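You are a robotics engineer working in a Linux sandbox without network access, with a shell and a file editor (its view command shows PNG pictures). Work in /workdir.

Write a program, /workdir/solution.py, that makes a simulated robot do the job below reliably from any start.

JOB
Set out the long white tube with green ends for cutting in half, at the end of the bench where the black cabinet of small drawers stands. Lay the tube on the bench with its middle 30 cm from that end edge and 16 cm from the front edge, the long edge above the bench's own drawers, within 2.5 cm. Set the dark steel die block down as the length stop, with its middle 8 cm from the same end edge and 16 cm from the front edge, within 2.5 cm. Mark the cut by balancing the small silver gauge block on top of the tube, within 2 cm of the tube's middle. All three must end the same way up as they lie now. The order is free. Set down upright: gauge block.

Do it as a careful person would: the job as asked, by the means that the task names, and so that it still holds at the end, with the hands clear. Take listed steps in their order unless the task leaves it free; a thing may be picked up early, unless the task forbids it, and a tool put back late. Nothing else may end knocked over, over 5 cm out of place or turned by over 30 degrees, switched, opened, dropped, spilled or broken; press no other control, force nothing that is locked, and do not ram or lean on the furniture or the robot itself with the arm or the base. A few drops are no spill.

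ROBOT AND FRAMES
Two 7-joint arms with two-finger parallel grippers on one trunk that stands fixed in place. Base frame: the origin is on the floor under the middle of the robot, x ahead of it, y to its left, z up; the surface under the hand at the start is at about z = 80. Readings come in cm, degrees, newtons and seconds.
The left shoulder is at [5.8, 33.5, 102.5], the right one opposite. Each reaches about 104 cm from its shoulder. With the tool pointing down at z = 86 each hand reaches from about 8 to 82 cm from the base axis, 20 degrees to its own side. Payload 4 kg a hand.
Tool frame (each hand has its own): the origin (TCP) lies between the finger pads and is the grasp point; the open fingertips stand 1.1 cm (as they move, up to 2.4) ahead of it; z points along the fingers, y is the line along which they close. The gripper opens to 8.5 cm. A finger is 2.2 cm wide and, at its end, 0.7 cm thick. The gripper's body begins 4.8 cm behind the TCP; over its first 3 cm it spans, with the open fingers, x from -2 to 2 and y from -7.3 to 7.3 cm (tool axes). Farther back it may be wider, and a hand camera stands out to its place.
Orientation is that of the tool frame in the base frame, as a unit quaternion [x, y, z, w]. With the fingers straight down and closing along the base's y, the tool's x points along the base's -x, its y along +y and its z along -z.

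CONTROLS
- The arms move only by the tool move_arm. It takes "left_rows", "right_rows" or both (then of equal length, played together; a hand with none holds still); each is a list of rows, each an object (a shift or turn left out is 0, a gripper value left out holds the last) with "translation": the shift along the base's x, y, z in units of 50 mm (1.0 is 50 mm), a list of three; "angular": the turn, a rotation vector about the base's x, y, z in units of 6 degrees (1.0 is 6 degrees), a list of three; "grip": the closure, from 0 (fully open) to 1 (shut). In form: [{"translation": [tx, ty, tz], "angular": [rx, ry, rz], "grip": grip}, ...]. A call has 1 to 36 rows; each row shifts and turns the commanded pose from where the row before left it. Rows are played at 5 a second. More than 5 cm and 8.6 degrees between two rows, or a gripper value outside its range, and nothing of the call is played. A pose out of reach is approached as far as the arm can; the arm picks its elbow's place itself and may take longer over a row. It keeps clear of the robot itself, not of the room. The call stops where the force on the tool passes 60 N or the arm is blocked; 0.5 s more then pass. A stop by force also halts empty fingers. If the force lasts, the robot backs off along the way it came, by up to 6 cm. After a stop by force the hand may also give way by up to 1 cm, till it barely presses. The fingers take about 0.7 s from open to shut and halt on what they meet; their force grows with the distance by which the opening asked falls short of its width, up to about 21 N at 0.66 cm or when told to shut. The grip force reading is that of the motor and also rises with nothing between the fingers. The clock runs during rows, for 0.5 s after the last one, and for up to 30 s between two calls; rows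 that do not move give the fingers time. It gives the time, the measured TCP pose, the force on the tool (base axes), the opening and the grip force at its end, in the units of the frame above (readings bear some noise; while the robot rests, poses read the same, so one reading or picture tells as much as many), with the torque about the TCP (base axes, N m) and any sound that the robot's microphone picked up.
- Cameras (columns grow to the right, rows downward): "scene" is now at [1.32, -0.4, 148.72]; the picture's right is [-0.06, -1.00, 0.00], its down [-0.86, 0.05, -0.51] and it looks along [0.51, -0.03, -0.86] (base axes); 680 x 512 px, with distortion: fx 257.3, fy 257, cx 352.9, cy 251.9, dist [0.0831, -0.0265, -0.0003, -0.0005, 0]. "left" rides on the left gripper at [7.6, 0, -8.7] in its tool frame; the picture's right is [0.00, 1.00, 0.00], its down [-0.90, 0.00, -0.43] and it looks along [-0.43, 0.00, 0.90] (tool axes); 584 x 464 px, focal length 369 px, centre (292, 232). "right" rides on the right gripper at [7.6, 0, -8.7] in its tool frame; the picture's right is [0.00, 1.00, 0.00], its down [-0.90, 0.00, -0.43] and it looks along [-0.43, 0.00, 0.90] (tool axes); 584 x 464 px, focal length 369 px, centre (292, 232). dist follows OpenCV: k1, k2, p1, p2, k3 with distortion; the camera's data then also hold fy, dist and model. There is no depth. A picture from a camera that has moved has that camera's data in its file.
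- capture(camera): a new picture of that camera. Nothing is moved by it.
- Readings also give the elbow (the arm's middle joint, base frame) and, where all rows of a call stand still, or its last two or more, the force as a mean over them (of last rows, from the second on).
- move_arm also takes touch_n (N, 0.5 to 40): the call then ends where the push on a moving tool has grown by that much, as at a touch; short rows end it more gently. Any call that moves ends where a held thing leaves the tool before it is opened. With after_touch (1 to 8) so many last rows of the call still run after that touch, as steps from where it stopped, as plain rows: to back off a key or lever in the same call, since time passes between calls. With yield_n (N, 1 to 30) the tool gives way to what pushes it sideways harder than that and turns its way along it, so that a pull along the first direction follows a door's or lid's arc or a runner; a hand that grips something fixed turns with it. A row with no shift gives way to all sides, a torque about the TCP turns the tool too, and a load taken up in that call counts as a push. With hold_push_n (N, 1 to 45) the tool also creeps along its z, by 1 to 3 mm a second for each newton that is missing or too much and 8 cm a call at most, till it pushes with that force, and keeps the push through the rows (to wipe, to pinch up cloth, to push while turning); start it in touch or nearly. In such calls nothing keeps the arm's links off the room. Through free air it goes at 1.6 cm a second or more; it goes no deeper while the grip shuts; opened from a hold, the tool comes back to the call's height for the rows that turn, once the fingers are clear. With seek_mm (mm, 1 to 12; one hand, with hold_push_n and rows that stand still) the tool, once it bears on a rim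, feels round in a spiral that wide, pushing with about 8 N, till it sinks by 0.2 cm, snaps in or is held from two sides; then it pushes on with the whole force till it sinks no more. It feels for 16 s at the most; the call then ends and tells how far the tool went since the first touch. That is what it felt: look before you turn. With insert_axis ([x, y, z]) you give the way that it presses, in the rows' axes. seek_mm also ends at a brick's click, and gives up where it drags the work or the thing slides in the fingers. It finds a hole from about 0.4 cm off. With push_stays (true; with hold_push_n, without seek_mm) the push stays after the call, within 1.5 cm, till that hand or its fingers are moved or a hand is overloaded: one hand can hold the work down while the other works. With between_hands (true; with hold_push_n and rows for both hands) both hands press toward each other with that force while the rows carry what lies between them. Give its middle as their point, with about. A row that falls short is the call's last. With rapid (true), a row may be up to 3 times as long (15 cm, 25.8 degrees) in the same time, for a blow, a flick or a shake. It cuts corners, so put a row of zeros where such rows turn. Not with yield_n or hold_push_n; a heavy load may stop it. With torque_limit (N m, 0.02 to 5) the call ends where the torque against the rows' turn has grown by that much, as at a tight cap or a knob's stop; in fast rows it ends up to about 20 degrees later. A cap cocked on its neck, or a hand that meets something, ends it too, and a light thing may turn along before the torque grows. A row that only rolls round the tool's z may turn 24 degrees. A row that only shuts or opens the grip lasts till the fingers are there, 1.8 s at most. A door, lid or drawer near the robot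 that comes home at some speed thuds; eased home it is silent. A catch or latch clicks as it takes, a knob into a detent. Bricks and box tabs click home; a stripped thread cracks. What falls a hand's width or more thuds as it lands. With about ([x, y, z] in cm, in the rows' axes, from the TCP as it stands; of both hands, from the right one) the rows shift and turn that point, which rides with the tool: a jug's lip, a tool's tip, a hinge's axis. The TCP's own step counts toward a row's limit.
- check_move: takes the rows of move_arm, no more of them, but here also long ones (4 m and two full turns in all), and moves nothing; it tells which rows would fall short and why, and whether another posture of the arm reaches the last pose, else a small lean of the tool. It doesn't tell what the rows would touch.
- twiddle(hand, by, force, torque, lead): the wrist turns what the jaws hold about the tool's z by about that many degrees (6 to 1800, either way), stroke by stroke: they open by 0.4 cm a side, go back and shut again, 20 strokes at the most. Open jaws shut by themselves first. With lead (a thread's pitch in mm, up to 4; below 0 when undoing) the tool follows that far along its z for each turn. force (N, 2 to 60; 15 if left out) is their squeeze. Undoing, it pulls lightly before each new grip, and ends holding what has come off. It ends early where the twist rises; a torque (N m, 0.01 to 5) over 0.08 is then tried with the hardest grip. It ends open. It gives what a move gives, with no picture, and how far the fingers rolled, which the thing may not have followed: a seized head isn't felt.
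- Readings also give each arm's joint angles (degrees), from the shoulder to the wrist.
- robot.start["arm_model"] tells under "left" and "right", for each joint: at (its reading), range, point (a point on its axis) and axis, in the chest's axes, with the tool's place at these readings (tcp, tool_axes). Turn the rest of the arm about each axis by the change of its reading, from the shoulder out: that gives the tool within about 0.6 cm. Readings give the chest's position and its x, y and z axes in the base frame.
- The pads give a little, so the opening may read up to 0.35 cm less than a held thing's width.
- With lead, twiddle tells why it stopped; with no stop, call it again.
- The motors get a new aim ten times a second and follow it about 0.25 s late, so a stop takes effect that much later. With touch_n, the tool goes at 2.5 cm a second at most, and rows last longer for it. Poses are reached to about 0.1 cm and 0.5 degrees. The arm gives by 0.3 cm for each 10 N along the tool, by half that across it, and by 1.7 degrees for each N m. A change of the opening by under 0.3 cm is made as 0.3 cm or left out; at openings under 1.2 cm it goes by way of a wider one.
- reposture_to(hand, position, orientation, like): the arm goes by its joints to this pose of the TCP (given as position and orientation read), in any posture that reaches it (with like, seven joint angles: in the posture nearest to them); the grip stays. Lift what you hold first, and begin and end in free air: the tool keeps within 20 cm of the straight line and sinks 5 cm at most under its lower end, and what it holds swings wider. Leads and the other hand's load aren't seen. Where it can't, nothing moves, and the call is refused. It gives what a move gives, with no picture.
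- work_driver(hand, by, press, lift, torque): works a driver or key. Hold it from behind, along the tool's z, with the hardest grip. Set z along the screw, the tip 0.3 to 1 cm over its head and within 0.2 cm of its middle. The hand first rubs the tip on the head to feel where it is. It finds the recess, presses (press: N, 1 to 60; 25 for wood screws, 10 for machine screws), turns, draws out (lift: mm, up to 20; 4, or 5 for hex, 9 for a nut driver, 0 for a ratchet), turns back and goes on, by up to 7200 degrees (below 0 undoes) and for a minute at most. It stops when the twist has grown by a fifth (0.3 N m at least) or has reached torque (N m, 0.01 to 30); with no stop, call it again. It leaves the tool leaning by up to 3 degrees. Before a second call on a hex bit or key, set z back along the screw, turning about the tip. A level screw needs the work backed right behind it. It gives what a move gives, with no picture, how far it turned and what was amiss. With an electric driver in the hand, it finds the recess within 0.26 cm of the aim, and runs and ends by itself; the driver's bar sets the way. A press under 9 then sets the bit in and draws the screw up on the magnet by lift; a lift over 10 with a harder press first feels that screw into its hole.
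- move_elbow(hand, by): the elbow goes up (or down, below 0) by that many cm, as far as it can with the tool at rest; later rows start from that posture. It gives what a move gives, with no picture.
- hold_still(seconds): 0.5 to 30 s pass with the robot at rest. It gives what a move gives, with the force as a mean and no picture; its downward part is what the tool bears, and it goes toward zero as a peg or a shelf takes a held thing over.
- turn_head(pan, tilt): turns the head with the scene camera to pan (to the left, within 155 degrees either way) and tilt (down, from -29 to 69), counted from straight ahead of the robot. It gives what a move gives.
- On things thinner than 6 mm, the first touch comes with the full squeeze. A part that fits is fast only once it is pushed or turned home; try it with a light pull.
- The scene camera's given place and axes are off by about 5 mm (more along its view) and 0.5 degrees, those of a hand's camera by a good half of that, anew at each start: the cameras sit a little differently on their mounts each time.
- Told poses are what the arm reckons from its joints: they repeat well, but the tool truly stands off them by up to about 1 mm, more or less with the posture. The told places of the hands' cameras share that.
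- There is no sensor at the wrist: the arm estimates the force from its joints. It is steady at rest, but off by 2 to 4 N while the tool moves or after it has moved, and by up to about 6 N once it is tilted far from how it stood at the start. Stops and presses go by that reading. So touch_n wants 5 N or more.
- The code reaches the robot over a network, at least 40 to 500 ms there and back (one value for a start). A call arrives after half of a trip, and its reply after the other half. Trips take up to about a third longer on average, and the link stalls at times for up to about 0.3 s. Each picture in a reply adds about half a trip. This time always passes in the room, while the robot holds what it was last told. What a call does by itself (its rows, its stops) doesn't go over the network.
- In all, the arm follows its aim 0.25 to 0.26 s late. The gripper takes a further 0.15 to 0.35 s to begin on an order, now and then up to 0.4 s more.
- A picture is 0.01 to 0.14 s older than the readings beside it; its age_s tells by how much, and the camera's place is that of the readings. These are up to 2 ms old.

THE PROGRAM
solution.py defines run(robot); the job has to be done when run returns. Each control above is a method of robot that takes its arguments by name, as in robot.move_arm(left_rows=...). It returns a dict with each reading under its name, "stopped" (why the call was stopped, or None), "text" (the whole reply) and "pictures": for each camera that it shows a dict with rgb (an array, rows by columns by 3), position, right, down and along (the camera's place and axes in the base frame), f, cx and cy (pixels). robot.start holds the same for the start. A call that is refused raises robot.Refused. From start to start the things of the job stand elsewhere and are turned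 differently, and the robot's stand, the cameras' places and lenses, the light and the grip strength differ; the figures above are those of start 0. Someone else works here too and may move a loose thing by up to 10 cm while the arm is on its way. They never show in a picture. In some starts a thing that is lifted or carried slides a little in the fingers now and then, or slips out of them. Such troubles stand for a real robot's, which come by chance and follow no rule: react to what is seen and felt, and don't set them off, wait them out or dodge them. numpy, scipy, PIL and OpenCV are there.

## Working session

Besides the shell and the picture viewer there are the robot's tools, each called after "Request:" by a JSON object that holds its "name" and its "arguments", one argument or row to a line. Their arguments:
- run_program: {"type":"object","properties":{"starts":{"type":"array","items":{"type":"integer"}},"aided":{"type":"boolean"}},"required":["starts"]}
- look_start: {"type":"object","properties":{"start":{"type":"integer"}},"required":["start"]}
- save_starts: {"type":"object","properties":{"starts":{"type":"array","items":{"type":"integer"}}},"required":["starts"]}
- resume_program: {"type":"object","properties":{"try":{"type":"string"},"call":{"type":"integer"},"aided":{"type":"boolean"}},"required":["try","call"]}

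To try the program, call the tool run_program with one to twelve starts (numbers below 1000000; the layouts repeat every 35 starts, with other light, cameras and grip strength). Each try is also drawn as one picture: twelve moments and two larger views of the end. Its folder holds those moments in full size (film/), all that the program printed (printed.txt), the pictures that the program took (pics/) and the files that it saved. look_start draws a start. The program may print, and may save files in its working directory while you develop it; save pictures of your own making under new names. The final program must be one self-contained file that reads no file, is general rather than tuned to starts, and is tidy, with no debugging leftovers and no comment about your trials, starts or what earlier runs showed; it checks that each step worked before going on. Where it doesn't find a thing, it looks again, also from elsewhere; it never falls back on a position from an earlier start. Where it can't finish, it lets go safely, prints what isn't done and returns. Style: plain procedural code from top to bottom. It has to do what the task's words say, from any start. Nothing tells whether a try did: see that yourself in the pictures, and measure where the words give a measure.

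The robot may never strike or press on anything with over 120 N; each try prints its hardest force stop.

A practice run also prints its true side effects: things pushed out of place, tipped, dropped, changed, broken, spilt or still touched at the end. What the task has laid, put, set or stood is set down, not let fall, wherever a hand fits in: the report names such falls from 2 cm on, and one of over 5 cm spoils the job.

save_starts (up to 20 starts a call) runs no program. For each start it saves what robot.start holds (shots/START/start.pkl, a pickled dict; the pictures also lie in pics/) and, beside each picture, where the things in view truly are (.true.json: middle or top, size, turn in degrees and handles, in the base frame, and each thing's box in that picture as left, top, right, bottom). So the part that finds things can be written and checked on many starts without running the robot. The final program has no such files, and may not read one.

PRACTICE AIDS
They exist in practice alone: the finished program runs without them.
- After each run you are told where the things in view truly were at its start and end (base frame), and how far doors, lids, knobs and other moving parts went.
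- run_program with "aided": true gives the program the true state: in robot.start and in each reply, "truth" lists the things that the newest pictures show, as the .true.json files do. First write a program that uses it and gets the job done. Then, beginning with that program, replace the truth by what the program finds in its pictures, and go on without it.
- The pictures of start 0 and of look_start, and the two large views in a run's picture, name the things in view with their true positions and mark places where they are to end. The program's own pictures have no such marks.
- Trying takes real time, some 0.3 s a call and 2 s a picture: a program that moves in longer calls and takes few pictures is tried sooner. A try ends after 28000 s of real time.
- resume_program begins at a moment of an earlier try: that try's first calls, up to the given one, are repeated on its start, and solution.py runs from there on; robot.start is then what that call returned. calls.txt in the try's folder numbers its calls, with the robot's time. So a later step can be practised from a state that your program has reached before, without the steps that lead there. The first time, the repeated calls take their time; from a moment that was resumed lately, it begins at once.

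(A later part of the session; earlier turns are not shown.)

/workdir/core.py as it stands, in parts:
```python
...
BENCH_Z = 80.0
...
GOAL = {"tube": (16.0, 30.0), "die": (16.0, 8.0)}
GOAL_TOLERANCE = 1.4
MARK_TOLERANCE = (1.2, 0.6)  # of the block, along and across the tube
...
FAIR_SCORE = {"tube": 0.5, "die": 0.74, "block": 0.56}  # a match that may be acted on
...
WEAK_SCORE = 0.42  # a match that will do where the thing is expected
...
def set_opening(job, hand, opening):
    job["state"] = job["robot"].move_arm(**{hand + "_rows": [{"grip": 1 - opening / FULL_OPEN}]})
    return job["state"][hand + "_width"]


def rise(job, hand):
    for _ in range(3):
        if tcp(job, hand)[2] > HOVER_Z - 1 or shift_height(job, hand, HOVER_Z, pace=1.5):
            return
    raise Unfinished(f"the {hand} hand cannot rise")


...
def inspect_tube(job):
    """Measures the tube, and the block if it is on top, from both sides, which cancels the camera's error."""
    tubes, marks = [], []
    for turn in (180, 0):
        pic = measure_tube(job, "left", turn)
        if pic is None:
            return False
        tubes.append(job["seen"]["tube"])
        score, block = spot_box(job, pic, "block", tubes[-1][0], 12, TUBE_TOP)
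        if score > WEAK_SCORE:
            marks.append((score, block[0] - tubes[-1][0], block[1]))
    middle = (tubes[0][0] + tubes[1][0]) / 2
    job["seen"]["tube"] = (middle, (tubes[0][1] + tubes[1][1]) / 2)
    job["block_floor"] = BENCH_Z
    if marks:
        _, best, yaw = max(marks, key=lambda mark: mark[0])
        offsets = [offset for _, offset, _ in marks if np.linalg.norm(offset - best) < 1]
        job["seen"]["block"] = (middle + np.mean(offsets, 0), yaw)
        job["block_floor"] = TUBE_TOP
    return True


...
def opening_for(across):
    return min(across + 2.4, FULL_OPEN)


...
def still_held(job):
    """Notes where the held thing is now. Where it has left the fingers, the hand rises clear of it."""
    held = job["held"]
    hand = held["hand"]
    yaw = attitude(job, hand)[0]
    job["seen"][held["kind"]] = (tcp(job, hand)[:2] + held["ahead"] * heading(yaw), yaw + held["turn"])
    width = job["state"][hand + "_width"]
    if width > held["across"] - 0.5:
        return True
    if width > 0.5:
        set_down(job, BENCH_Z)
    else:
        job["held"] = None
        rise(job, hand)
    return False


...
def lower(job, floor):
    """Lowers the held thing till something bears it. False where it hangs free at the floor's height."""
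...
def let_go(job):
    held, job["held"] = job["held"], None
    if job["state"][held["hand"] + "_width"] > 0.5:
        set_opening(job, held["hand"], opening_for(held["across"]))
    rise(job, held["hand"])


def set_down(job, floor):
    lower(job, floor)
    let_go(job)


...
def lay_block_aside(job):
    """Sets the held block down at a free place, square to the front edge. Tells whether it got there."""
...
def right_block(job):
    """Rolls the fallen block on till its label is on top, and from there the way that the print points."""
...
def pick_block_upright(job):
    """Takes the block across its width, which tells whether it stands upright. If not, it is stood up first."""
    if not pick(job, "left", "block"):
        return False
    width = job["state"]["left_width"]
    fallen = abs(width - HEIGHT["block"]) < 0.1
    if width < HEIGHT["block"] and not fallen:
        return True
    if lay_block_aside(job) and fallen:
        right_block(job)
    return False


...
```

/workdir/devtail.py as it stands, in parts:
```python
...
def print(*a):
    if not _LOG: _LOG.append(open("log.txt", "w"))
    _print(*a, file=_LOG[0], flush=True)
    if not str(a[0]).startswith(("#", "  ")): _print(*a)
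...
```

Request:
{"name": "run_program", "arguments": {
  "starts": [757,724,725,726,727,728,729,730,731,732,733,734],
  "aided": true
}}

```text
start 757: the program ran to its end; ended at 227 s after 109 calls; force stops 0; side effects: none; picture: runs/021_start757/film.png
truly, at the start (base frame, cm): shipping tube middle [74.1, -5.5, 80.7], turned 90.0 degrees; tool bench top [60.5, 80.0, 80.0], turned 90.0 degrees; crimp die middle [53.6, -25.7, 81.9], turned -36.0 degrees; gauge block middle [52.8, 22.5, 81.0], turned 41.0 degrees; top left small parts cabinet drawer middle [86.5, 14.6, 104.8], slid to 0.0 (shut 0.0, open 12.5); top second small parts cabinet drawer middle [86.5, 4.9, 104.8], slid to 0.0 (shut 0.0, open 12.5); second left small parts cabinet drawer middle [86.5, 14.6, 97.5], slid to 0.0 (shut 0.0, open 12.5); second second small parts cabinet drawer middle [86.5, 4.9, 97.5], slid to 0.0 (shut 0.0, open 12.5); rag middle [60.1, 39.5, 80.2], its own corners [[70.8, 36.8, 80.1], [70.7, 36.9, 80.3], [51.2, 33.7, 80.3], [51.1, 33.5, 80.1]], 59% lying open; top third small parts cabinet drawer middle [86.5, -4.8, 104.8], slid to 0.0 (shut 0.0, open 12.5); top right small parts cabinet drawer middle [86.5, -14.5, 104.8], slid to 0.0 (shut 0.0, open 12.5)
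truly, at the end (base frame, cm): shipping tube middle [40.3, 0.3, 80.7], turned 91.0 degrees; crimp die middle [40.8, -21.9, 81.9], turned 1.0 degrees; gauge block middle [40.4, 0.1, 82.4], turned 91.0 degrees; tweezers middle [41.0, 50.0, 80.5], turned -90.0 degrees; demagnetiser run button middle [62.2, 50.8, 86.8], slid to -0.0 (shut 0.0, open 0.4); rag middle [60.1, 39.5, 80.2], its own corners [[70.8, 36.8, 80.1], [70.7, 36.9, 80.3], [51.2, 33.7, 80.3], [51.1, 33.5, 80.1]], 59% lying open; press punch middle [44.0, 69.7, 80.9], turned -90.0 degrees; demagnetiser power switch middle [61.7, 71.8, 86.2], turned to 0.0 degrees (shut 0.0, open 90.0)
truly, parts that move: top left small parts cabinet drawer slides from 0 (shut) to 125 (open) mm: 0 at the start, 0 to 0 on the way, 0 at the end; top second small parts cabinet drawer slides from 0 (shut) to 125 (open) mm: 0 at the start, 0 to 0 on the way, 0 at the end; second left small parts cabinet drawer slides from 0 (shut) to 125 (open) mm: 0 at the start, 0 to 0 on the way, 0 at the end; second second small parts cabinet drawer slides from 0 (shut) to 125 (open) mm: 0 at the start, 0 to 0 on the way, 0 at the end; top third small parts cabinet drawer slides from 0 (shut) to 125 (open) mm: 0 at the start, 0 to 0 on the way, 0 at the end; top right small parts cabinet drawer slides from 0 (shut) to 125 (open) mm: 0 at the start, 0 to 0 on the way, 0 at the end; demagnetiser run button slides from 0 (shut) to 4 (open) mm: -0 at the start, -0 to -0 on the way, -0 at the end; demagnetiser power switch turns from 0 (shut) to 90 (open) degrees: 0 at the start, 0 to 0 on the way, 0 at the end
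All three things are in place.

start 724: the program ran to its end; ended at 304 s after 120 calls; force stops 0; side effects: none; picture: runs/021_start724/film.png
truly, at the start (base frame, cm): shipping tube middle [56.5, -3.7, 80.7], turned 90.0 degrees; crimp die middle [55.0, -23.0, 81.9], turned -161.0 degrees; gauge block middle [53.6, 26.0, 81.0], turned 124.0 degrees; rag middle [60.1, 39.5, 80.2], its own corners [[70.8, 36.8, 80.1], [70.7, 36.9, 80.3], [51.2, 33.7, 80.3], [51.1, 33.5, 80.1]], 59% lying open; top left small parts cabinet drawer middle [86.5, 14.6, 104.8], slid to 0.0 (shut 0.0, open 12.5); top second small parts cabinet drawer middle [86.5, 4.9, 104.8], slid to 0.0 (shut 0.0, open 12.5); second left small parts cabinet drawer middle [86.5, 14.6, 97.5], slid to 0.0 (shut 0.0, open 12.5); tool bench upper drawer middle [44.4, -3.0, 64.1], slid to 0.0 (shut 0.0, open 33.6); second second small parts cabinet drawer middle [86.5, 4.9, 97.5], slid to 0.0 (shut 0.0, open 12.5); oil can middle [80.0, 30.1, 89.3], turned -90.0 degrees; top right small parts cabinet drawer middle [86.5, -14.5, 104.8], slid to 0.0 (shut 0.0, open 12.5); second right small parts cabinet drawer middle [86.5, -14.5, 97.5], slid to 0.0 (shut 0.0, open 12.5); third left small parts cabinet drawer middle [86.5, 14.6, 90.2], slid to 0.0 (shut 0.0, open 12.5); third second small parts cabinet drawer middle [86.5, 4.9, 90.2], slid to 0.0 (shut 0.0, open 12.5); top third small parts cabinet drawer middle [86.5, -4.8, 104.8], slid to 0.0 (shut 0.0, open 12.5)
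truly, at the end (base frame, cm): shipping tube middle [41.0, 0.3, 80.7], turned 91.0 degrees; crimp die middle [41.2, -22.0, 81.9], turned -180.0 degrees; gauge block middle [41.1, 0.1, 82.4], turned -89.0 degrees; tweezers middle [39.6, 50.0, 80.5], turned -90.0 degrees; demagnetiser run button middle [62.2, 50.8, 86.8], slid to -0.0 (shut 0.0, open 0.4); rag middle [60.1, 39.5, 80.2], its own corners [[70.8, 36.8, 80.1], [70.7, 36.9, 80.3], [51.2, 33.7, 80.3], [51.1, 33.5, 80.1]], 59% lying open; press punch middle [44.0, 69.7, 80.9], turned -90.0 degrees
truly, parts that move: top left small parts cabinet drawer slides from 0 (shut) to 125 (open) mm: 0 at the start, 0 to 0 on the way, 0 at the end; top second small parts cabinet drawer slides from 0 (shut) to 125 (open) mm: 0 at the start, 0 to 0 on the way, 0 at the end; second left small parts cabinet drawer slides from 0 (shut) to 125 (open) mm: 0 at the start, 0 to 0 on the way, 0 at the end; tool bench upper drawer slides from 0 (shut) to 336 (open) mm: 0 at the start, 0 to 0 on the way, 0 at the end; second second small parts cabinet drawer slides from 0 (shut) to 125 (open) mm: 0 at the start, 0 to 0 on the way, 0 at the end; top right small parts cabinet drawer slides from 0 (shut) to 125 (open) mm: 0 at the start, 0 to 0 on the way, 0 at the end; second right small parts cabinet drawer slides from 0 (shut) to 125 (open) mm: 0 at the start, 0 to 0 on the way, 0 at the end; third left small parts cabinet drawer slides from 0 (shut) to 125 (open) mm: 0 at the start, 0 to 0 on the way, 0 at the end
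All three things are in place.

start 725: the program ran to its end; ended at 198 s after 100 calls; force stops 0; side effects: none; picture: runs/021_start725/film.png
truly, at the start (base frame, cm): shipping tube middle [60.1, -5.7, 80.7], turned 90.0 degrees; tool bench top [60.5, 80.0, 80.0], turned 90.0 degrees; crimp die middle [53.0, -25.3, 81.9], turned 161.0 degrees; gauge block middle [54.3, 26.1, 81.0], turned -109.0 degrees; rag middle [60.1, 39.5, 80.2], its own corners [[70.8, 36.8, 80.1], [70.7, 36.9, 80.3], [51.2, 33.7, 80.3], [51.1, 33.5, 80.1]], 59% lying open; top left small parts cabinet drawer middle [86.5, 14.6, 104.8], slid to 0.0 (shut 0.0, open 12.5); second left small parts cabinet drawer middle [86.5, 14.6, 97.5], slid to 0.0 (shut 0.0, open 12.5); oil can middle [80.0, 30.1, 89.3], turned -90.0 degrees; top second small parts cabinet drawer middle [86.5, 4.9, 104.8], slid to 0.0 (shut 0.0, open 12.5); second second small parts cabinet drawer middle [86.5, 4.9, 97.5], slid to 0.0 (shut 0.0, open 12.5); third left small parts cabinet drawer middle [86.5, 14.6, 90.2], slid to 0.0 (shut 0.0, open 12.5); third second small parts cabinet drawer middle [86.5, 4.9, 90.2], slid to 0.0 (shut 0.0, open 12.5); top right small parts cabinet drawer middle [86.5, -14.5, 104.8], slid to 0.0 (shut 0.0, open 12.5); demagnetiser run button middle [62.2, 50.8, 86.8], slid to -0.0 (shut 0.0, open 0.4); second right small parts cabinet drawer middle [86.5, -14.5, 97.5], slid to 0.0 (shut 0.0, open 12.5); top third small parts cabinet drawer middle [86.5, -4.8, 104.8], slid to 0.0 (shut 0.0, open 12.5)
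truly, at the end (base frame, cm): shipping tube middle [41.0, 0.3, 80.7], turned 90.0 degrees; crimp die middle [40.9, -22.0, 81.9], turned -180.0 degrees; gauge block middle [41.0, 0.3, 82.4], turned -89.0 degrees; tweezers middle [40.6, 50.0, 80.5], turned -90.0 degrees; demagnetiser run button middle [62.2, 50.8, 86.8], slid to -0.0 (shut 0.0, open 0.4); rag middle [60.1, 39.5, 80.2], its own corners [[70.8, 36.8, 80.1], [70.7, 36.9, 80.3], [51.2, 33.7, 80.3], [51.1, 33.5, 80.1]], 59% lying open; press punch middle [44.0, 69.7, 80.9], turned -90.0 degrees
truly, parts that move: top left small parts cabinet drawer slides from 0 (shut) to 125 (open) mm: 0 at the start, 0 to 0 on the way, 0 at the end; second left small parts cabinet drawer slides from 0 (shut) to 125 (open) mm: 0 at the start, 0 to 0 on the way, 0 at the end; top second small parts cabinet drawer slides from 0 (shut) to 125 (open) mm: 0 at the start, 0 to 0 on the way, 0 at the end; second second small parts cabinet drawer slides from 0 (shut) to 125 (open) mm: 0 at the start, 0 to 0 on the way, 0 at the end; third left small parts cabinet drawer slides from 0 (shut) to 125 (open) mm: 0 at the start, 0 to 0 on the way, 0 at the end; third second small parts cabinet drawer slides from 0 (shut) to 125 (open) mm: 0 at the start, 0 to 0 on the way, 0 at the end; top right small parts cabinet drawer slides from 0 (shut) to 125 (open) mm: 0 at the start, 0 to 0 on the way, 0 at the end; demagnetiser run button slides from 0 (shut) to 4 (open) mm: -0 at the start, -0 to -0 on the way, -0 at the end
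All three things are in place.

start 726: the program ran to its end; ended at 156 s after 76 calls; force stops 0; side effects: none; picture: runs/021_start726/film.png
truly, at the start (base frame, cm): shipping tube middle [61.0, -4.7, 80.7], turned 90.0 degrees; tool bench top [60.5, 80.0, 80.0], turned 90.0 degrees; crimp die middle [52.8, -25.6, 81.9], turned -111.0 degrees; gauge block middle [51.1, 20.3, 81.0], turned -179.0 degrees; rag middle [60.1, 39.5, 80.2], its own corners [[70.8, 36.8, 80.1], [70.7, 36.9, 80.3], [51.2, 33.7, 80.3], [51.1, 33.5, 80.1]], 59% lying open; top right small parts cabinet drawer middle [86.5, -14.5, 104.8], slid to 0.0 (shut 0.0, open 12.5); second right small parts cabinet drawer middle [86.5, -14.5, 97.5], slid to 0.0 (shut 0.0, open 12.5); top left small parts cabinet drawer middle [86.5, 14.6, 104.8], slid to 0.0 (shut 0.0, open 12.5); top second small parts cabinet drawer middle [86.5, 4.9, 104.8], slid to 0.0 (shut 0.0, open 12.5); second left small parts cabinet drawer middle [86.5, 14.6, 97.5], slid to 0.0 (shut 0.0, open 12.5); third right small parts cabinet drawer middle [86.5, -14.5, 90.2], slid to 0.0 (shut 0.0, open 12.5); second second small parts cabinet drawer middle [86.5, 4.9, 97.5], slid to 0.0 (shut 0.0, open 12.5); oil can middle [80.0, 30.1, 89.3], turned -90.0 degrees
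truly, at the end (base frame, cm): shipping tube middle [40.6, 0.1, 80.7], turned 91.0 degrees; crimp die middle [40.8, -21.8, 81.9], turned -90.0 degrees; gauge block middle [40.7, 0.4, 82.4], turned -89.0 degrees; tweezers middle [41.3, 50.0, 80.5], turned -90.0 degrees; demagnetiser run button middle [62.2, 50.8, 86.8], slid to -0.0 (shut 0.0, open 0.4); rag middle [60.1, 39.5, 80.2], its own corners [[70.8, 36.8, 80.1], [70.7, 36.9, 80.3], [51.2, 33.7, 80.3], [51.1, 33.5, 80.1]], 59% lying open; press punch middle [44.0, 69.7, 80.9], turned -90.0 degrees
truly, parts that move: top right small parts cabinet drawer slides from 0 (shut) to 125 (open) mm: 0 at the start, 0 to 0 on the way, 0 at the end; second right small parts cabinet drawer slides from 0 (shut) to 125 (open) mm: 0 at the start, 0 to 0 on the way, 0 at the end; top left small parts cabinet drawer slides from 0 (shut) to 125 (open) mm: 0 at the start, 0 to 0 on the way, 0 at the end; top second small parts cabinet drawer slides from 0 (shut) to 125 (open) mm: 0 at the start, 0 to 0 on the way, 0 at the end; second left small parts cabinet drawer slides from 0 (shut) to 125 (open) mm: 0 at the start, 0 to 0 on the way, 0 at the end; third right small parts cabinet drawer slides from 0 (shut) to 125 (open) mm: 0 at the start, 0 to 0 on the way, 0 at the end; second second small parts cabinet drawer slides from 0 (shut) to 125 (open) mm: 0 at the start, 0 to 0 on the way, 0 at the end; demagnetiser run button slides from 0 (shut) to 4 (open) mm: -0 at the start, -0 to -0 on the way, -0 at the end
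All three things are in place.

start 727: the program ran to its end; ended at 224 s after 114 calls; force stops 0; side effects: none; picture: runs/021_start727/film.png
truly, at the start (base frame, cm): shipping tube middle [59.9, -0.3, 80.7], turned 90.0 degrees; tool bench top [60.5, 85.0, 80.0], turned 90.0 degrees; crimp die middle [54.7, -12.7, 81.9], turned 92.0 degrees; gauge block middle [55.7, 30.7, 81.0], turned 116.0 degrees; top right small parts cabinet drawer middle [86.5, -9.5, 104.8], slid to 0.0 (shut 0.0, open 12.5); second right small parts cabinet drawer middle [86.5, -9.5, 97.5], slid to 0.0 (shut 0.0, open 12.5); rag middle [60.1, 44.5, 80.2], its own corners [[70.8, 41.8, 80.1], [70.7, 41.9, 80.3], [51.2, 38.7, 80.3], [51.1, 38.5, 80.1]], 59% lying open; third right small parts cabinet drawer middle [86.5, -9.5, 90.2], slid to 0.0 (shut 0.0, open 12.5); tweezers middle [39.6, 53.6, 80.5], turned -90.0 degrees
truly, at the end (base frame, cm): shipping tube middle [40.5, 4.9, 80.7], turned 90.0 degrees; crimp die middle [40.8, -17.4, 81.9], turned 91.0 degrees; gauge block middle [40.6, 5.1, 82.4], turned 90.0 degrees; tweezers middle [39.6, 53.6, 80.5], turned -90.0 degrees; demagnetiser run button middle [62.2, 55.8, 86.8], slid to -0.0 (shut 0.0, open 0.4); rag middle [60.1, 44.5, 80.2], its own corners [[70.8, 41.8, 80.1], [70.7, 41.9, 80.3], [51.2, 38.7, 80.3], [51.1, 38.5, 80.1]], 59% lying open; press punch middle [44.0, 74.7, 80.9], turned -90.0 degrees
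truly, parts that move: top right small parts cabinet drawer slides from 0 (shut) to 125 (open) mm: 0 at the start, 0 to 0 on the way, 0 at the end; second right small parts cabinet drawer slides from 0 (shut) to 125 (open) mm: 0 at the start, 0 to 0 on the way, 0 at the end; third right small parts cabinet drawer slides from 0 (shut) to 125 (open) mm: 0 at the start, 0 to 0 on the way, 0 at the end; demagnetiser run button slides from 0 (shut) to 4 (open) mm: -0 at the start, -0 to -0 on the way, -0 at the end; tool bench upper drawer slides from 0 (shut) to 336 (open) mm: 0 at the start, 0 to 0 on the way, 0 at the end; top third small parts cabinet drawer slides from 0 (shut) to 125 (open) mm: 0 at the start, 0 to 0 on the way, 0 at the end; second third small parts cabinet drawer slides from 0 (shut) to 125 (open) mm: 0 at the start, 0 to 0 on the way, 0 at the end; third third small parts cabinet drawer slides from 0 (shut) to 125 (open) mm: 0 at the start, 0 to 0 on the way, 0 at the end
All three things are in place.

start 728: the program ran to its end; ended at 184 s after 76 calls; force stops 0; side effects: none; picture: runs/021_start728/film.png
truly, at the start (base frame, cm): shipping tube middle [61.0, -6.2, 80.7], turned 90.0 degrees; tool bench top [60.5, 80.0, 80.0], turned 90.0 degrees; crimp die middle [52.7, -18.8, 81.9], turned 159.0 degrees; gauge block middle [51.7, 29.0, 81.0], turned -150.0 degrees; rag middle [60.1, 39.5, 80.2], its own corners [[70.8, 36.8, 80.1], [70.7, 36.9, 80.3], [51.2, 33.7, 80.3], [51.1, 33.5, 80.1]], 59% lying open; tweezers middle [40.8, 50.0, 80.5], turned -90.0 degrees; demagnetiser run button middle [62.2, 50.8, 86.8], slid to -0.0 (shut 0.0, open 0.4); top right small parts cabinet drawer middle [86.5, -14.5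, 104.8], slid to 0.0 (shut 0.0, open 12.5); top left small parts cabinet drawer middle [86.5, 14.6, 104.8], slid to 0.0 (shut 0.0, open 12.5); oil can middle [80.0, 30.1, 89.3], turned -90.0 degrees; second left small parts cabinet drawer middle [86.5, 14.6, 97.5], slid to 0.0 (shut 0.0, open 12.5)
truly, at the end (base frame, cm): shipping tube middle [40.7, 0.0, 80.7], turned 90.0 degrees; crimp die middle [40.4, -22.1, 81.9], turned -180.0 degrees; gauge block middle [40.8, 0.3, 82.4], turned -90.0 degrees; tweezers middle [40.8, 50.0, 80.5], turned -90.0 degrees; demagnetiser run button middle [62.2, 50.8, 86.8], slid to -0.0 (shut 0.0, open 0.4); rag middle [60.1, 39.5, 80.2], its own corners [[70.8, 36.8, 80.1], [70.7, 36.9, 80.3], [51.2, 33.7, 80.3], [51.1, 33.5, 80.1]], 59% lying open; press punch middle [44.0, 69.7, 80.9], turned -90.0 degrees
truly, parts that move: demagnetiser run button slides from 0 (shut) to 4 (open) mm: -0 at the start, -0 to -0 on the way, -0 at the end; top right small parts cabinet drawer slides from 0 (shut) to 125 (open) mm: 0 at the start, 0 to 0 on the way, 0 at the end; top left small parts cabinet drawer slides from 0 (shut) to 125 (open) mm: 0 at the start, 0 to 0 on the way, 0 at the end; second left small parts cabinet drawer slides from 0 (shut) to 125 (open) mm: 0 at the start, 0 to 0 on the way, 0 at the end; tool bench upper drawer slides from 0 (shut) to 336 (open) mm: 0 at the start, 0 to 0 on the way, 0 at the end; second right small parts cabinet drawer slides from 0 (shut) to 125 (open) mm: 0 at the start, 0 to 0 on the way, 0 at the end; top third small parts cabinet drawer slides from 0 (shut) to 125 (open) mm: 0 at the start, 0 to 0 on the way, 0 at the end; second third small parts cabinet drawer slides from 0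 (shut) to 125 (open) mm: 0 at the start, 0 to 0 on the way, 0 at the end
All three things are in place.

start 729: the program ran to its end; ended at 207 s after 84 calls; force stops 0; side effects: none; picture: runs/021_start729/film.png
truly, at the start (base frame, cm): shipping tube middle [66.8, -4.5, 80.7], turned 90.0 degrees; tool bench top [60.5, 80.0, 80.0], turned 90.0 degrees; crimp die middle [54.1, -17.7, 81.9], turned 179.0 degrees; gauge block middle [52.1, 29.0, 81.0], turned -52.0 degrees; top right small parts cabinet drawer middle [86.5, -14.5, 104.8], slid to 0.0 (shut 0.0, open 12.5); second right small parts cabinet drawer middle [86.5, -14.5, 97.5], slid to 0.0 (shut 0.0, open 12.5); rag middle [60.1, 39.5, 80.2], its own corners [[70.8, 36.8, 80.1], [70.7, 36.9, 80.3], [51.2, 33.7, 80.3], [51.1, 33.5, 80.1]], 59% lying open; third right small parts cabinet drawer middle [86.5, -14.5, 90.2], slid to 0.0 (shut 0.0, open 12.5); top third small parts cabinet drawer middle [86.5, -4.8, 104.8], slid to 0.0 (shut 0.0, open 12.5); second third small parts cabinet drawer middle [86.5, -4.8, 97.5], slid to 0.0 (shut 0.0, open 12.5); third third small parts cabinet drawer middle [86.5, -4.8, 90.2], slid to 0.0 (shut 0.0, open 12.5); demagnetiser run button middle [62.2, 50.8, 86.8], slid to -0.0 (shut 0.0, open 0.4); bottom right small parts cabinet drawer middle [86.5, -14.5, 82.9], slid to 0.0 (shut 0.0, open 12.5); tweezers middle [39.6, 51.9, 80.5], turned -90.0 degrees
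truly, at the end (base frame, cm): shipping tube middle [41.2, -0.3, 80.7], turned 90.0 degrees; crimp die middle [40.9, -22.1, 81.9], turned 180.0 degrees; gauge block middle [41.1, -0.4, 82.4], turned -90.0 degrees; tweezers middle [39.6, 51.9, 80.5], turned -90.0 degrees; demagnetiser run button middle [62.2, 50.8, 86.8], slid to -0.0 (shut 0.0, open 0.4); rag middle [60.1, 39.5, 80.2], its own corners [[70.8, 36.8, 80.1], [70.7, 36.9, 80.3], [51.2, 33.7, 80.3], [51.1, 33.5, 80.1]], 59% lying open; press punch middle [44.0, 69.7, 80.9], turned -90.0 degrees
truly, parts that move: top right small parts cabinet drawer slides from 0 (shut) to 125 (open) mm: 0 at the start, 0 to 0 on the way, 0 at the end; second right small parts cabinet drawer slides from 0 (shut) to 125 (open) mm: 0 at the start, 0 to 0 on the way, 0 at the end; third right small parts cabinet drawer slides from 0 (shut) to 125 (open) mm: 0 at the start, 0 to 0 on the way, 0 at the end; top third small parts cabinet drawer slides from 0 (shut) to 125 (open) mm: 0 at the start, 0 to 0 on the way, 0 at the end; second third small parts cabinet drawer slides from 0 (shut) to 125 (open) mm: 0 at the start, 0 to 0 on the way, 0 at the end; third third small parts cabinet drawer slides from 0 (shut) to 125 (open) mm: 0 at the start, 0 to 0 on the way, 0 at the end; demagnetiser run button slides from 0 (shut) to 4 (open) mm: -0 at the start, -0 to -0 on the way, -0 at the end; bottom right small parts cabinet drawer slides from 0 (shut) to 125 (open) mm: 0 at the start, 0 to 0 on the way, 0 at the end
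All three things are in place.

start 730: the program ran to its end; ended at 215 s after 92 calls; force stops 0; side effects: none; picture: runs/021_start730/film.png
truly, at the start (base frame, cm): shipping tube middle [74.1, -0.2, 80.7], turned 90.0 degrees; tool bench top [60.5, 85.0, 80.0], turned 90.0 degrees; crimp die middle [52.6, -17.7, 81.9], turned -162.0 degrees; gauge block middle [53.4, 27.1, 81.0], turned -39.0 degrees; rag middle [60.1, 44.5, 80.2], its own corners [[70.8, 41.8, 80.1], [70.7, 41.9, 80.3], [51.2, 38.7, 80.3], [51.1, 38.5, 80.1]], 59% lying open; top left small parts cabinet drawer middle [86.5, 19.6, 104.8], slid to 0.0 (shut 0.0, open 12.5); oil can middle [80.0, 35.1, 89.3], turned -90.0 degrees; second left small parts cabinet drawer middle [86.5, 19.6, 97.5], slid to 0.0 (shut 0.0, open 12.5); demagnetiser run button middle [62.2, 55.8, 86.8], slid to -0.0 (shut 0.0, open 0.4); top second small parts cabinet drawer middle [86.5, 9.9, 104.8], slid to 0.0 (shut 0.0, open 12.5); third left small parts cabinet drawer middle [86.5, 19.6, 90.2], slid to 0.0 (shut 0.0, open 12.5); second second small parts cabinet drawer middle [86.5, 9.9, 97.5], slid to 0.0 (shut 0.0, open 12.5); tweezers middle [39.6, 53.6, 80.5], turned -90.0 degrees; third second small parts cabinet drawer middle [86.5, 9.9, 90.2], slid to 0.0 (shut 0.0, open 12.5); bottom left small parts cabinet drawer middle [86.5, 19.6, 82.9], slid to 0.0 (shut 0.0, open 12.5); top third small parts cabinet drawer middle [86.5, 0.2, 104.8], slid to 0.0 (shut 0.0, open 12.5)
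truly, at the end (base frame, cm): shipping tube middle [40.8, 5.1, 80.7], turned 91.0 degrees; crimp die middle [42.0, -16.4, 81.9], turned -179.0 degrees; gauge block middle [40.9, 5.5, 82.4], turned -90.0 degrees; tweezers middle [39.6, 53.6, 80.5], turned -90.0 degrees; demagnetiser run button middle [62.2, 55.8, 86.8], slid to -0.0 (shut 0.0, open 0.4); rag middle [60.1, 44.5, 80.2], its own corners [[70.8, 41.8, 80.1], [70.7, 41.9, 80.3], [51.2, 38.7, 80.3], [51.1, 38.5, 80.1]], 59% lying open; press punch middle [44.0, 74.7, 80.9], turned -90.0 degrees
truly, parts that move: top left small parts cabinet drawer slides from 0 (shut) to 125 (open) mm: 0 at the start, 0 to 0 on the way, 0 at the end; second left small parts cabinet drawer slides from 0 (shut) to 125 (open) mm: 0 at the start, 0 to 0 on the way, 0 at the end; demagnetiser run button slides from 0 (shut) to 4 (open) mm: -0 at the start, -0 to -0 on the way, -0 at the end; top second small parts cabinet drawer slides from 0 (shut) to 125 (open) mm: 0 at the start, 0 to 0 on the way, 0 at the end; third left small parts cabinet drawer slides from 0 (shut) to 125 (open) mm: 0 at the start, 0 to 0 on the way, 0 at the end; second second small parts cabinet drawer slides from 0 (shut) to 125 (open) mm: 0 at the start, 0 to 0 on the way, 0 at the end; third second small parts cabinet drawer slides from 0 (shut) to 125 (open) mm: 0 at the start, 0 to 0 on the way, 0 at the end; bottom left small parts cabinet drawer slides from 0 (shut) to 125 (open) mm: 0 at the start, 0 to 0 on the way, 0 at the end
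All three things are in place.

start 731: the program ran to its end; ended at 169 s after 74 calls; force stops 0; side effects: none; picture: runs/021_start731/film.png
truly, at the start (base frame, cm): shipping tube middle [63.0, -6.2, 80.7], turned 90.0 degrees; crimp die middle [55.5, -19.9, 81.9], turned 106.0 degrees; gauge block middle [55.1, 22.4, 81.0], turned -61.0 degrees; top second small parts cabinet drawer middle [86.5, 4.9, 104.8], slid to 0.0 (shut 0.0, open 12.5); top left small parts cabinet drawer middle [86.5, 14.6, 104.8], slid to 0.0 (shut 0.0, open 12.5); second second small parts cabinet drawer middle [86.5, 4.9, 97.5], slid to 0.0 (shut 0.0, open 12.5); second left small parts cabinet drawer middle [86.5, 14.6, 97.5], slid to 0.0 (shut 0.0, open 12.5); rag middle [60.1, 39.5, 80.2], its own corners [[70.8, 36.8, 80.1], [70.7, 36.9, 80.3], [51.2, 33.7, 80.3], [51.1, 33.5, 80.1]], 59% lying open; top third small parts cabinet drawer middle [86.5, -4.8, 104.8], slid to 0.0 (shut 0.0, open 12.5); top right small parts cabinet drawer middle [86.5, -14.5, 104.8], slid to 0.0 (shut 0.0, open 12.5); tool bench upper drawer middle [44.4, -3.0, 64.1], slid to 0.0 (shut 0.0, open 33.6); second third small parts cabinet drawer middle [86.5, -4.8, 97.5], slid to 0.0 (shut 0.0, open 12.5); second right small parts cabinet drawer middle [86.5, -14.5, 97.5], slid to 0.0 (shut 0.0, open 12.5)
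truly, at the end (base frame, cm): shipping tube middle [41.0, -0.2, 80.7], turned 90.0 degrees; crimp die middle [41.0, -22.1, 81.9], turned 90.0 degrees; gauge block middle [40.8, -0.3, 82.4], turned -90.0 degrees; tweezers middle [39.6, 48.8, 80.5], turned -90.0 degrees; demagnetiser run button middle [62.2, 50.8, 86.8], slid to -0.0 (shut 0.0, open 0.4); rag middle [60.1, 39.5, 80.2], its own corners [[70.8, 36.8, 80.1], [70.7, 36.9, 80.3], [51.2, 33.7, 80.3], [51.1, 33.5, 80.1]], 59% lying open; press punch middle [44.0, 69.7, 80.9], turned -90.0 degrees
truly, parts that move: top second small parts cabinet drawer slides from 0 (shut) to 125 (open) mm: 0 at the start, 0 to 0 on the way, 0 at the end; top left small parts cabinet drawer slides from 0 (shut) to 125 (open) mm: 0 at the start, 0 to 0 on the way, 0 at the end; second second small parts cabinet drawer slides from 0 (shut) to 125 (open) mm: 0 at the start, 0 to 0 on the way, 0 at the end; second left small parts cabinet drawer slides from 0 (shut) to 125 (open) mm: 0 at the start, 0 to 0 on the way, 0 at the end; top third small parts cabinet drawer slides from 0 (shut) to 125 (open) mm: 0 at the start, 0 to 0 on the way, 0 at the end; top right small parts cabinet drawer slides from 0 (shut) to 125 (open) mm: 0 at the start, 0 to 0 on the way, 0 at the end; tool bench upper drawer slides from 0 (shut) to 336 (open) mm: 0 at the start, 0 to 0 on the way, 0 at the end; second third small parts cabinet drawer slides from 0 (shut) to 125 (open) mm: 0 at the start, 0 to 0 on the way, 0 at the end
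All three things are in place.

start 732: the program ran to its end; ended at 191 s after 94 calls; force stops 0; side effects: none; picture: runs/021_start732/film.png
truly, at the start (base frame, cm): shipping tube middle [62.8, 0.3, 80.7], turned 90.0 degrees; crimp die middle [46.7, -18.1, 81.9], turned -28.0 degrees; gauge block middle [50.5, 25.2, 81.0], turned -115.0 degrees; top right small parts cabinet drawer middle [81.5, -9.5, 104.8], slid to 0.0 (shut 0.0, open 12.5); second right small parts cabinet drawer middle [81.5, -9.5, 97.5], slid to 0.0 (shut 0.0, open 12.5); third right small parts cabinet drawer middle [81.5, -9.5, 90.2], slid to 0.0 (shut 0.0, open 12.5); top second small parts cabinet drawer middle [81.5, 9.9, 104.8], slid to 0.0 (shut 0.0, open 12.5); top left small parts cabinet drawer middle [81.5, 19.6, 104.8], slid to 0.0 (shut 0.0, open 12.5); second second small parts cabinet drawer middle [81.5, 9.9, 97.5], slid to 0.0 (shut 0.0, open 12.5); second left small parts cabinet drawer middle [81.5, 19.6, 97.5], slid to 0.0 (shut 0.0, open 12.5); top third small parts cabinet drawer middle [81.5, 0.2, 104.8], slid to 0.0 (shut 0.0, open 12.5); second third small parts cabinet drawer middle [81.5, 0.2, 97.5], slid to 0.0 (shut 0.0, open 12.5); bottom right small parts cabinet drawer middle [81.5, -9.5, 82.9], slid to 0.0 (shut 0.0, open 12.5); third second small parts cabinet drawer middle [81.5, 9.9, 90.2], slid to 0.0 (shut 0.0, open 12.5); third left small parts cabinet drawer middle [81.5, 19.6, 90.2], slid to 0.0 (shut 0.0, open 12.5); rag middle [55.1, 44.5, 80.2], its own corners [[65.8, 41.8, 80.1], [65.7, 41.9, 80.3], [46.2, 38.7, 80.3], [46.1, 38.5, 80.1]], 59% lying open
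truly, at the end (base frame, cm): shipping tube middle [35.9, 4.7, 80.7], turned 90.0 degrees; tool bench top [55.5, 85.0, 80.0], turned 90.0 degrees; crimp die middle [35.8, -16.7, 81.9], turned 1.0 degrees; gauge block middle [36.0, 4.8, 82.4], turned -90.0 degrees; tweezers middle [33.1, 55.0, 80.5], turned -90.0 degrees; demagnetiser run button middle [57.2, 55.8, 86.8], slid to -0.0 (shut 0.0, open 0.4); rag middle [55.1, 44.5, 80.2], its own corners [[65.8, 41.8, 80.1], [65.7, 41.9, 80.3], [46.2, 38.7, 80.3], [46.1, 38.5, 80.1]], 59% lying open; press punch middle [39.0, 74.7, 80.9], turned -90.0 degrees
truly, parts that move: top right small parts cabinet drawer slides from 0 (shut) to 125 (open) mm: 0 at the start, 0 to 0 on the way, 0 at the end; second right small parts cabinet drawer slides from 0 (shut) to 125 (open) mm: 0 at the start, 0 to 0 on the way, 0 at the end; third right small parts cabinet drawer slides from 0 (shut) to 125 (open) mm: 0 at the start, 0 to 0 on the way, 0 at the end; top second small parts cabinet drawer slides from 0 (shut) to 125 (open) mm: 0 at the start, 0 to 0 on the way, 0 at the end; top left small parts cabinet drawer slides from 0 (shut) to 125 (open) mm: 0 at the start, 0 to 0 on the way, 0 at the end; second second small parts cabinet drawer slides from 0 (shut) to 125 (open) mm: 0 at the start, 0 to 0 on the way, 0 at the end; second left small parts cabinet drawer slides from 0 (shut) to 125 (open) mm: 0 at the start, 0 to 0 on the way, 0 at the end; top third small parts cabinet drawer slides from 0 (shut) to 125 (open) mm: 0 at the start, 0 to 0 on the way, 0 at the end
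All three things are in place.

start 733: the program ran to its end; ended at 206 s after 84 calls; force stops 0; side effects: none; picture: runs/021_start733/film.png
truly, at the start (base frame, cm): shipping tube middle [67.9, -10.5, 80.7], turned 90.0 degrees; crimp die middle [48.3, -25.0, 81.9], turned 42.0 degrees; gauge block middle [47.5, 17.1, 81.0], turned 163.0 degrees; rag middle [55.1, 34.5, 80.2], its own corners [[65.8, 31.8, 80.1], [65.7, 31.9, 80.3], [46.2, 28.7, 80.3], [46.1, 28.5, 80.1]], 59% lying open; top left small parts cabinet drawer middle [81.5, 9.6, 104.8], slid to 0.0 (shut 0.0, open 12.5); second left small parts cabinet drawer middle [81.5, 9.6, 97.5], slid to 0.0 (shut 0.0, open 12.5); oil can middle [75.0, 25.0, 89.3], turned -90.0 degrees; top second small parts cabinet drawer middle [81.5, -0.1, 104.8], slid to 0.0 (shut 0.0, open 12.5); top right small parts cabinet drawer middle [81.5, -19.5, 104.8], slid to 0.0 (shut 0.0, open 12.5); second second small parts cabinet drawer middle [81.5, -0.1, 97.5], slid to 0.0 (shut 0.0, open 12.5); third left small parts cabinet drawer middle [81.5, 9.6, 90.2], slid to 0.0 (shut 0.0, open 12.5); second right small parts cabinet drawer middle [81.5, -19.5, 97.5], slid to 0.0 (shut 0.0, open 12.5); third second small parts cabinet drawer middle [81.5, -0.1, 90.2], slid to 0.0 (shut 0.0, open 12.5); demagnetiser run button middle [57.2, 45.8, 86.8], slid to -0.0 (shut 0.0, open 0.4); third right small parts cabinet drawer middle [81.5, -19.5, 90.2], slid to 0.0 (shut 0.0, open 12.5); top third small parts cabinet drawer middle [81.5, -9.9, 104.8], slid to 0.0 (shut 0.0, open 12.5)
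truly, at the end (base frame, cm): shipping tube middle [36.2, -4.9, 80.7], turned 90.0 degrees; tool bench top [55.5, 75.0, 80.0], turned 90.0 degrees; crimp die middle [36.1, -26.8, 81.9], turned 0.0 degrees; gauge block middle [36.3, -4.6, 82.4], turned 90.0 degrees; tweezers middle [36.3, 45.0, 80.5], turned -90.0 degrees; demagnetiser run button middle [57.2, 45.8, 86.8], slid to -0.0 (shut 0.0, open 0.4); rag middle [55.1, 34.5, 80.2], its own corners [[65.8, 31.8, 80.1], [65.7, 31.9, 80.3], [46.2, 28.7, 80.3], [46.1, 28.5, 80.1]], 59% lying open; press punch middle [39.0, 64.7, 80.9], turned -90.0 degrees; demagnetiser power switch middle [56.8, 66.8, 86.2], turned to 0.0 degrees (shut 0.0, open 90.0)
truly, parts that move: top left small parts cabinet drawer slides from 0 (shut) to 125 (open) mm: 0 at the start, 0 to 0 on the way, 0 at the end; second left small parts cabinet drawer slides from 0 (shut) to 125 (open) mm: 0 at the start, 0 to 0 on the way, 0 at the end; top second small parts cabinet drawer slides from 0 (shut) to 125 (open) mm: 0 at the start, 0 to 0 on the way, 0 at the end; top right small parts cabinet drawer slides from 0 (shut) to 125 (open) mm: 0 at the start, 0 to 0 on the way, 0 at the end; second second small parts cabinet drawer slides from 0 (shut) to 125 (open) mm: 0 at the start, 0 to 0 on the way, 0 at the end; third left small parts cabinet drawer slides from 0 (shut) to 125 (open) mm: 0 at the start, 0 to 0 on the way, 0 at the end; second right small parts cabinet drawer slides from 0 (shut) to 125 (open) mm: 0 at the start, 0 to 0 on the way, 0 at the end; third second small parts cabinet drawer slides from 0 (shut) to 125 (open) mm: 0 at the start, 0 to 0 on the way, 0 at the end
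All three things are in place.

start 734: the program ran to its end; ended at 211 s after 96 calls; force stops 0; side effects: none; picture: runs/021_start734/film.png
truly, at the start (base frame, cm): shipping tube middle [69.5, -1.5, 80.7], turned 90.0 degrees; tool bench top [60.5, 85.0, 80.0], turned 90.0 degrees; crimp die middle [51.1, -12.5, 81.9], turned 174.0 degrees; gauge block middle [55.0, 26.2, 81.0], turned 62.0 degrees; rag middle [60.1, 44.5, 80.2], its own corners [[70.8, 41.8, 80.1], [70.7, 41.9, 80.3], [51.2, 38.7, 80.3], [51.1, 38.5, 80.1]], 59% lying open; top right small parts cabinet drawer middle [86.5, -9.5, 104.8], slid to 0.0 (shut 0.0, open 12.5); second right small parts cabinet drawer middle [86.5, -9.5, 97.5], slid to 0.0 (shut 0.0, open 12.5); top left small parts cabinet drawer middle [86.5, 19.6, 104.8], slid to 0.0 (shut 0.0, open 12.5); tool bench upper drawer middle [44.4, 2.0, 64.1], slid to 0.0 (shut 0.0, open 33.6); top second small parts cabinet drawer middle [86.5, 9.9, 104.8], slid to 0.0 (shut 0.0, open 12.5); second left small parts cabinet drawer middle [86.5, 19.6, 97.5], slid to 0.0 (shut 0.0, open 12.5); second second small parts cabinet drawer middle [86.5, 9.9, 97.5], slid to 0.0 (shut 0.0, open 12.5)
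truly, at the end (base frame, cm): shipping tube middle [41.4, 5.0, 80.7], turned 90.0 degrees; crimp die middle [40.9, -16.7, 81.9], turned 180.0 degrees; gauge block middle [41.4, 5.3, 82.4], turned 90.0 degrees; tweezers middle [39.6, 53.7, 80.5], turned -90.0 degrees; demagnetiser run button middle [62.2, 55.8, 86.8], slid to -0.0 (shut 0.0, open 0.4); rag middle [60.1, 44.5, 80.2], its own corners [[70.8, 41.8, 80.1], [70.7, 41.9, 80.3], [51.2, 38.7, 80.3], [51.1, 38.5, 80.1]], 59% lying open; press punch middle [44.0, 74.7, 80.9], turned -90.0 degrees
truly, parts that move: top right small parts cabinet drawer slides from 0 (shut) to 125 (open) mm: 0 at the start, 0 to 0 on the way, 0 at the end; second right small parts cabinet drawer slides from 0 (shut) to 125 (open) mm: 0 at the start, 0 to 0 on the way, 0 at the end; top left small parts cabinet drawer slides from 0 (shut) to 125 (open) mm: 0 at the start, 0 to 0 on the way, 0 at the end; tool bench upper drawer slides from 0 (shut) to 336 (open) mm: 0 at the start, 0 to 0 on the way, 0 at the end; top second small parts cabinet drawer slides from 0 (shut) to 125 (open) mm: 0 at the start, 0 to 0 on the way, 0 at the end; second left small parts cabinet drawer slides from 0 (shut) to 125 (open) mm: 0 at the start, 0 to 0 on the way, 0 at the end; second second small parts cabinet drawer slides from 0 (shut) to 125 (open) mm: 0 at the start, 0 to 0 on the way, 0 at the end; demagnetiser run button slides from 0 (shut) to 4 (open) mm: -0 at the start, -0 to -0 on the way, -0 at the end
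All three things are in place.
```

```bash
cd /workdir; python summ.py '021*' | cut -c1-420; grep -l Setback runs/021*/log.txt
```

```text
021_start724 calls 120 picks 6 | All three things are in place. | #57 SLIP; #58 carry False; #87 SLIP; #88 carry False | die [0.89, 0.92, 0.93, 0.91, 0.92] block [0.79, 0.2, 0.2, 0.66, 0.76, 0.26, 0.15, 0.83, 0.85, 0.18, 0.2, 0.84, 0.85, 0.21, 0.16, 0.81]
021_start725 calls 100 picks 5 | All three things are in place. | #35 SLIP; #36 carry False; #65 SLIP; #66 carry False | die [0.94, 0.92, 0.94, 0.92, 0.93] block [0.68, 0.3, 0.31, 0.68, 0.77, 0.21, 0.3, 0.84, 0.77, 0.51, 0.6, 0.54, 0.62]
021_start726 calls 76 picks 3 | All three things are in place. | #17 die moved [ 9.  -0.5  0. ] | die [0.87, 0.87, 0.81, 0.85, 0.85, 0.83] block [0.83, 0.34, 0.32, 0.8, 0.75, 0.73, 0.8, 0.72, 0.78]
021_start727 calls 114 picks 7 | All three things are in place. | #21 SLIP; #21 die moved [-2.1 -0.5  0. ]; #23 carry False; #44 SLIP; #45 carry False; #55 SLIP; #56 carry False; #66 SLIP; #67 carry False | die [0.94, 0.92, 0.89, 0.94, 0.9, 0.91, 0.92] block [0.87, 0.23, 0.25, 0.73, 0.84, 0.77, 0.81, 0.73, 0.83]
021_start728 calls 76 picks 3 | All three things are in place. |  | die [0.91, 0.9, 0.9, 0.91, 0.9] block [0.71, 0.19, 0.17, 0.73, 0.81, 0.68, 0.76, 0.63, 0.81]
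021_start729 calls 84 picks 3 | All three things are in place. |  | die [0.93, 0.92, 0.89, 0.89, 0.89] block [0.71, 0.32, 0.3, 0.65, 0.61, 0.65, 0.72, 0.61, 0.72]
021_start730 calls 92 picks 3 | All three things are in place. | #10 spot_tube None; #13 spot_tube None; #15 spot_tube None; #29 SLIP; #32 carry False | die [0.92, 0.93, 0.94, 0.92, 0.92] block [0.73, 0.23, 0.22, 0.61, 0.65, 0.65, 0.7, 0.7, 0.75]
021_start731 calls 74 picks 3 | All three things are in place. |  | die [0.94, 0.92, 0.91, 0.92, 0.93] block [0.74, 0.29, 0.39, 0.69, 0.76, 0.64, 0.78, 0.67, 0.77]
021_start732 calls 94 picks 3 | All three things are in place. | #31 tube moved [5.2 5.9 0. ]; #37 spot_tube None | die [0.92, 0.91, 0.91, 0.92, 0.92] block [0.77, 0.33, 0.37, 0.72, 0.86, 0.75, 0.82, 0.72, 0.76]
021_start733 calls 84 picks 3 | All three things are in place. |  | die [0.94, 0.93, 0.93, 0.94, 0.94] block [0.76, 0.24, 0.3, 0.74, 0.78, 0.76, 0.82, 0.7, 0.85]
021_start734 calls 96 picks 4 | All three things are in place. | #63 SLIP; #64 carry False | die [0.87, 0.87, 0.91, 0.88, 0.89] block [0.7, 0.26, 0.25, 0.66, 0.84, 0.21, 0.23, 0.79, 0.78, 0.65, 0.75, 0.69, 0.75]
021_start757 calls 109 picks 4 | All three things are in place. | #10 spot_tube None; #13 spot_tube None; #16 spot_tube None; #72 SLIP; #73 carry False | die [0.95, 0.94, 0.92, 0.94, 0.93] block [0.74, 0.28, 0.28, 0.7, 0.82, 0.27, 0.3, 0.88, 0.81, 0.88, 0.72, 0.75, 0.69, 0.76]
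```

```bash
cd /workdir; python - <<'E'
s=open('core.py').read()
def rep(a,b):
    global s
    assert s.count(a)==1,a
    s=s.replace(a,b)
rep('''        if score > WEAK_SCORE:
            marks.append((score, block[0] - tubes[-1][0], block[1]))
''','''        expected = score > WEAK_SCORE and np.linalg.norm(block[0] - job["seen"]["block"][0]) < 3
        if expected or score > FAIR_SCORE["block"]:
            marks.append((score, block[0] - tubes[-1][0], block[1]))
''')
rep('''    if width > 0.5:
        set_down(job, BENCH_Z)
    else:
        job["held"] = None
        rise(job, hand)
    return False
''','''    if width > 0.5:
        lower(job, BENCH_Z)
    let_go(job)
    return False
''')
rep('''    if job["state"][held["hand"] + "_width"] > 0.5:
        set_opening(job, held["hand"], opening_for(held["across"]))
''','''    width = job["state"][held["hand"] + "_width"]
    if width < held["across"] - 0.5:
        print(f"The {held['kind']} has slipped out of the fingers and will be looked for again.")
    if width > 0.5:
        set_opening(job, held["hand"], opening_for(held["across"]))
''')
rep('''    if lay_block_aside(job) and fallen:
        right_block(job)
''','''    if lay_block_aside(job) and fallen:
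        print("The block lies on its side and will be stood up again.")
        right_block(job)
''')
rep("GOAL_TOLERANCE = 1.4","GOAL_TOLERANCE = 1.2")
open('core.py','w').write(s)
E
awk 'length>120' core.py; python - <<'E'
import ast,re
s=open('/workdir/core.py').read(); t=ast.parse(s)
names=[n.name for n in t.body if isinstance(n,(ast.FunctionDef,ast.ClassDef))]+[x.id for n in t.body if isinstance(n,ast.Assign) for x in n.targets]
print('unused:',[n for n in names if len(re.findall(r'\b'+n+r'\b',s))<2])
print(len(s.split('\n')))
E
python - <<'E'
import glob,re,numpy as np
res=[]
for d in sorted(glob.glob('/workdir/runs/0[12][019]_*')):
    if not re.search(r'/(019|020|021)_',d): continue
    L=open(d+'/log.txt').read()
    c=re.findall(r'spot_corner \(array\(\[\s*(\S+),\s*(\S+)\s*\]\)',L)[-1]; c=np.array(c,float)
    die=np.array(re.findall(r'spot_box die \[\s*(\S+)\s+(\S+)\s*\]',L)[-1],float)
    tub=np.array(re.findall(r'spot_tube \[\s*(\S+)\s+(\S+)\s*\]',L)[-3:],float)
    res.append((np.linalg.norm(die-c-[16,8]),np.linalg.norm(tub-c-[16,30],axis=1).max(),np.linalg.norm(c-np.round(c/5)*5)))
print(np.round(np.sort(np.array(res),0)[-6:],2))
E
```

```text
unused: ['run']
963Traceback (most recent call last):
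  File "<stdin>", line 6, in <module>
IndexError: list index out of range
```

```bash
cd /workdir; python - <<'E'
import glob,re,numpy as np
res=[]
for d in sorted(glob.glob('/workdir/runs/0*')):
    if not re.search(r'/(019|020|021)_',d): continue
    L=open(d+'/log.txt').read()
    c=re.findall(r'spot_corner \(array\(\[\s*([-\d.]+)\s*,\s*([-\d.]+)\s*\]\)',L)[-1]; c=np.array(c,float)
    die=np.array(re.findall(r'spot_box die \[\s*([-\d.]+)\s+([-\d.]+)\s*\]',L)[-1],float)
    tub=np.array(re.findall(r'spot_tube \[\s*([-\d.]+)\s+([-\d.]+)\s*\]',L)[-3:-2],float)
    res.append((np.linalg.norm(die-c-[16,8]),np.linalg.norm(tub-c-[16,30],axis=1).max(),np.linalg.norm(c-np.round(c/5)*5)))
print('die residual, tube residual, corner error (largest)'); print(np.round(np.sort(np.array(res),0)[-6:],2))
E
cp core.py solution.py; cp core.py core_v4.py; grep -nE 'open\(|truth|pickle|start [0-9]|TODO' solution.py
```

```text
die residual, tube residual, corner error (largest)
[[0.54 0.52 0.41]
 [0.54 0.55 0.41]
 [0.82 0.57 0.47]
 [1.04 0.61 0.51]
 [1.1  0.7  0.58]
 [1.21 0.73 0.65]]
```

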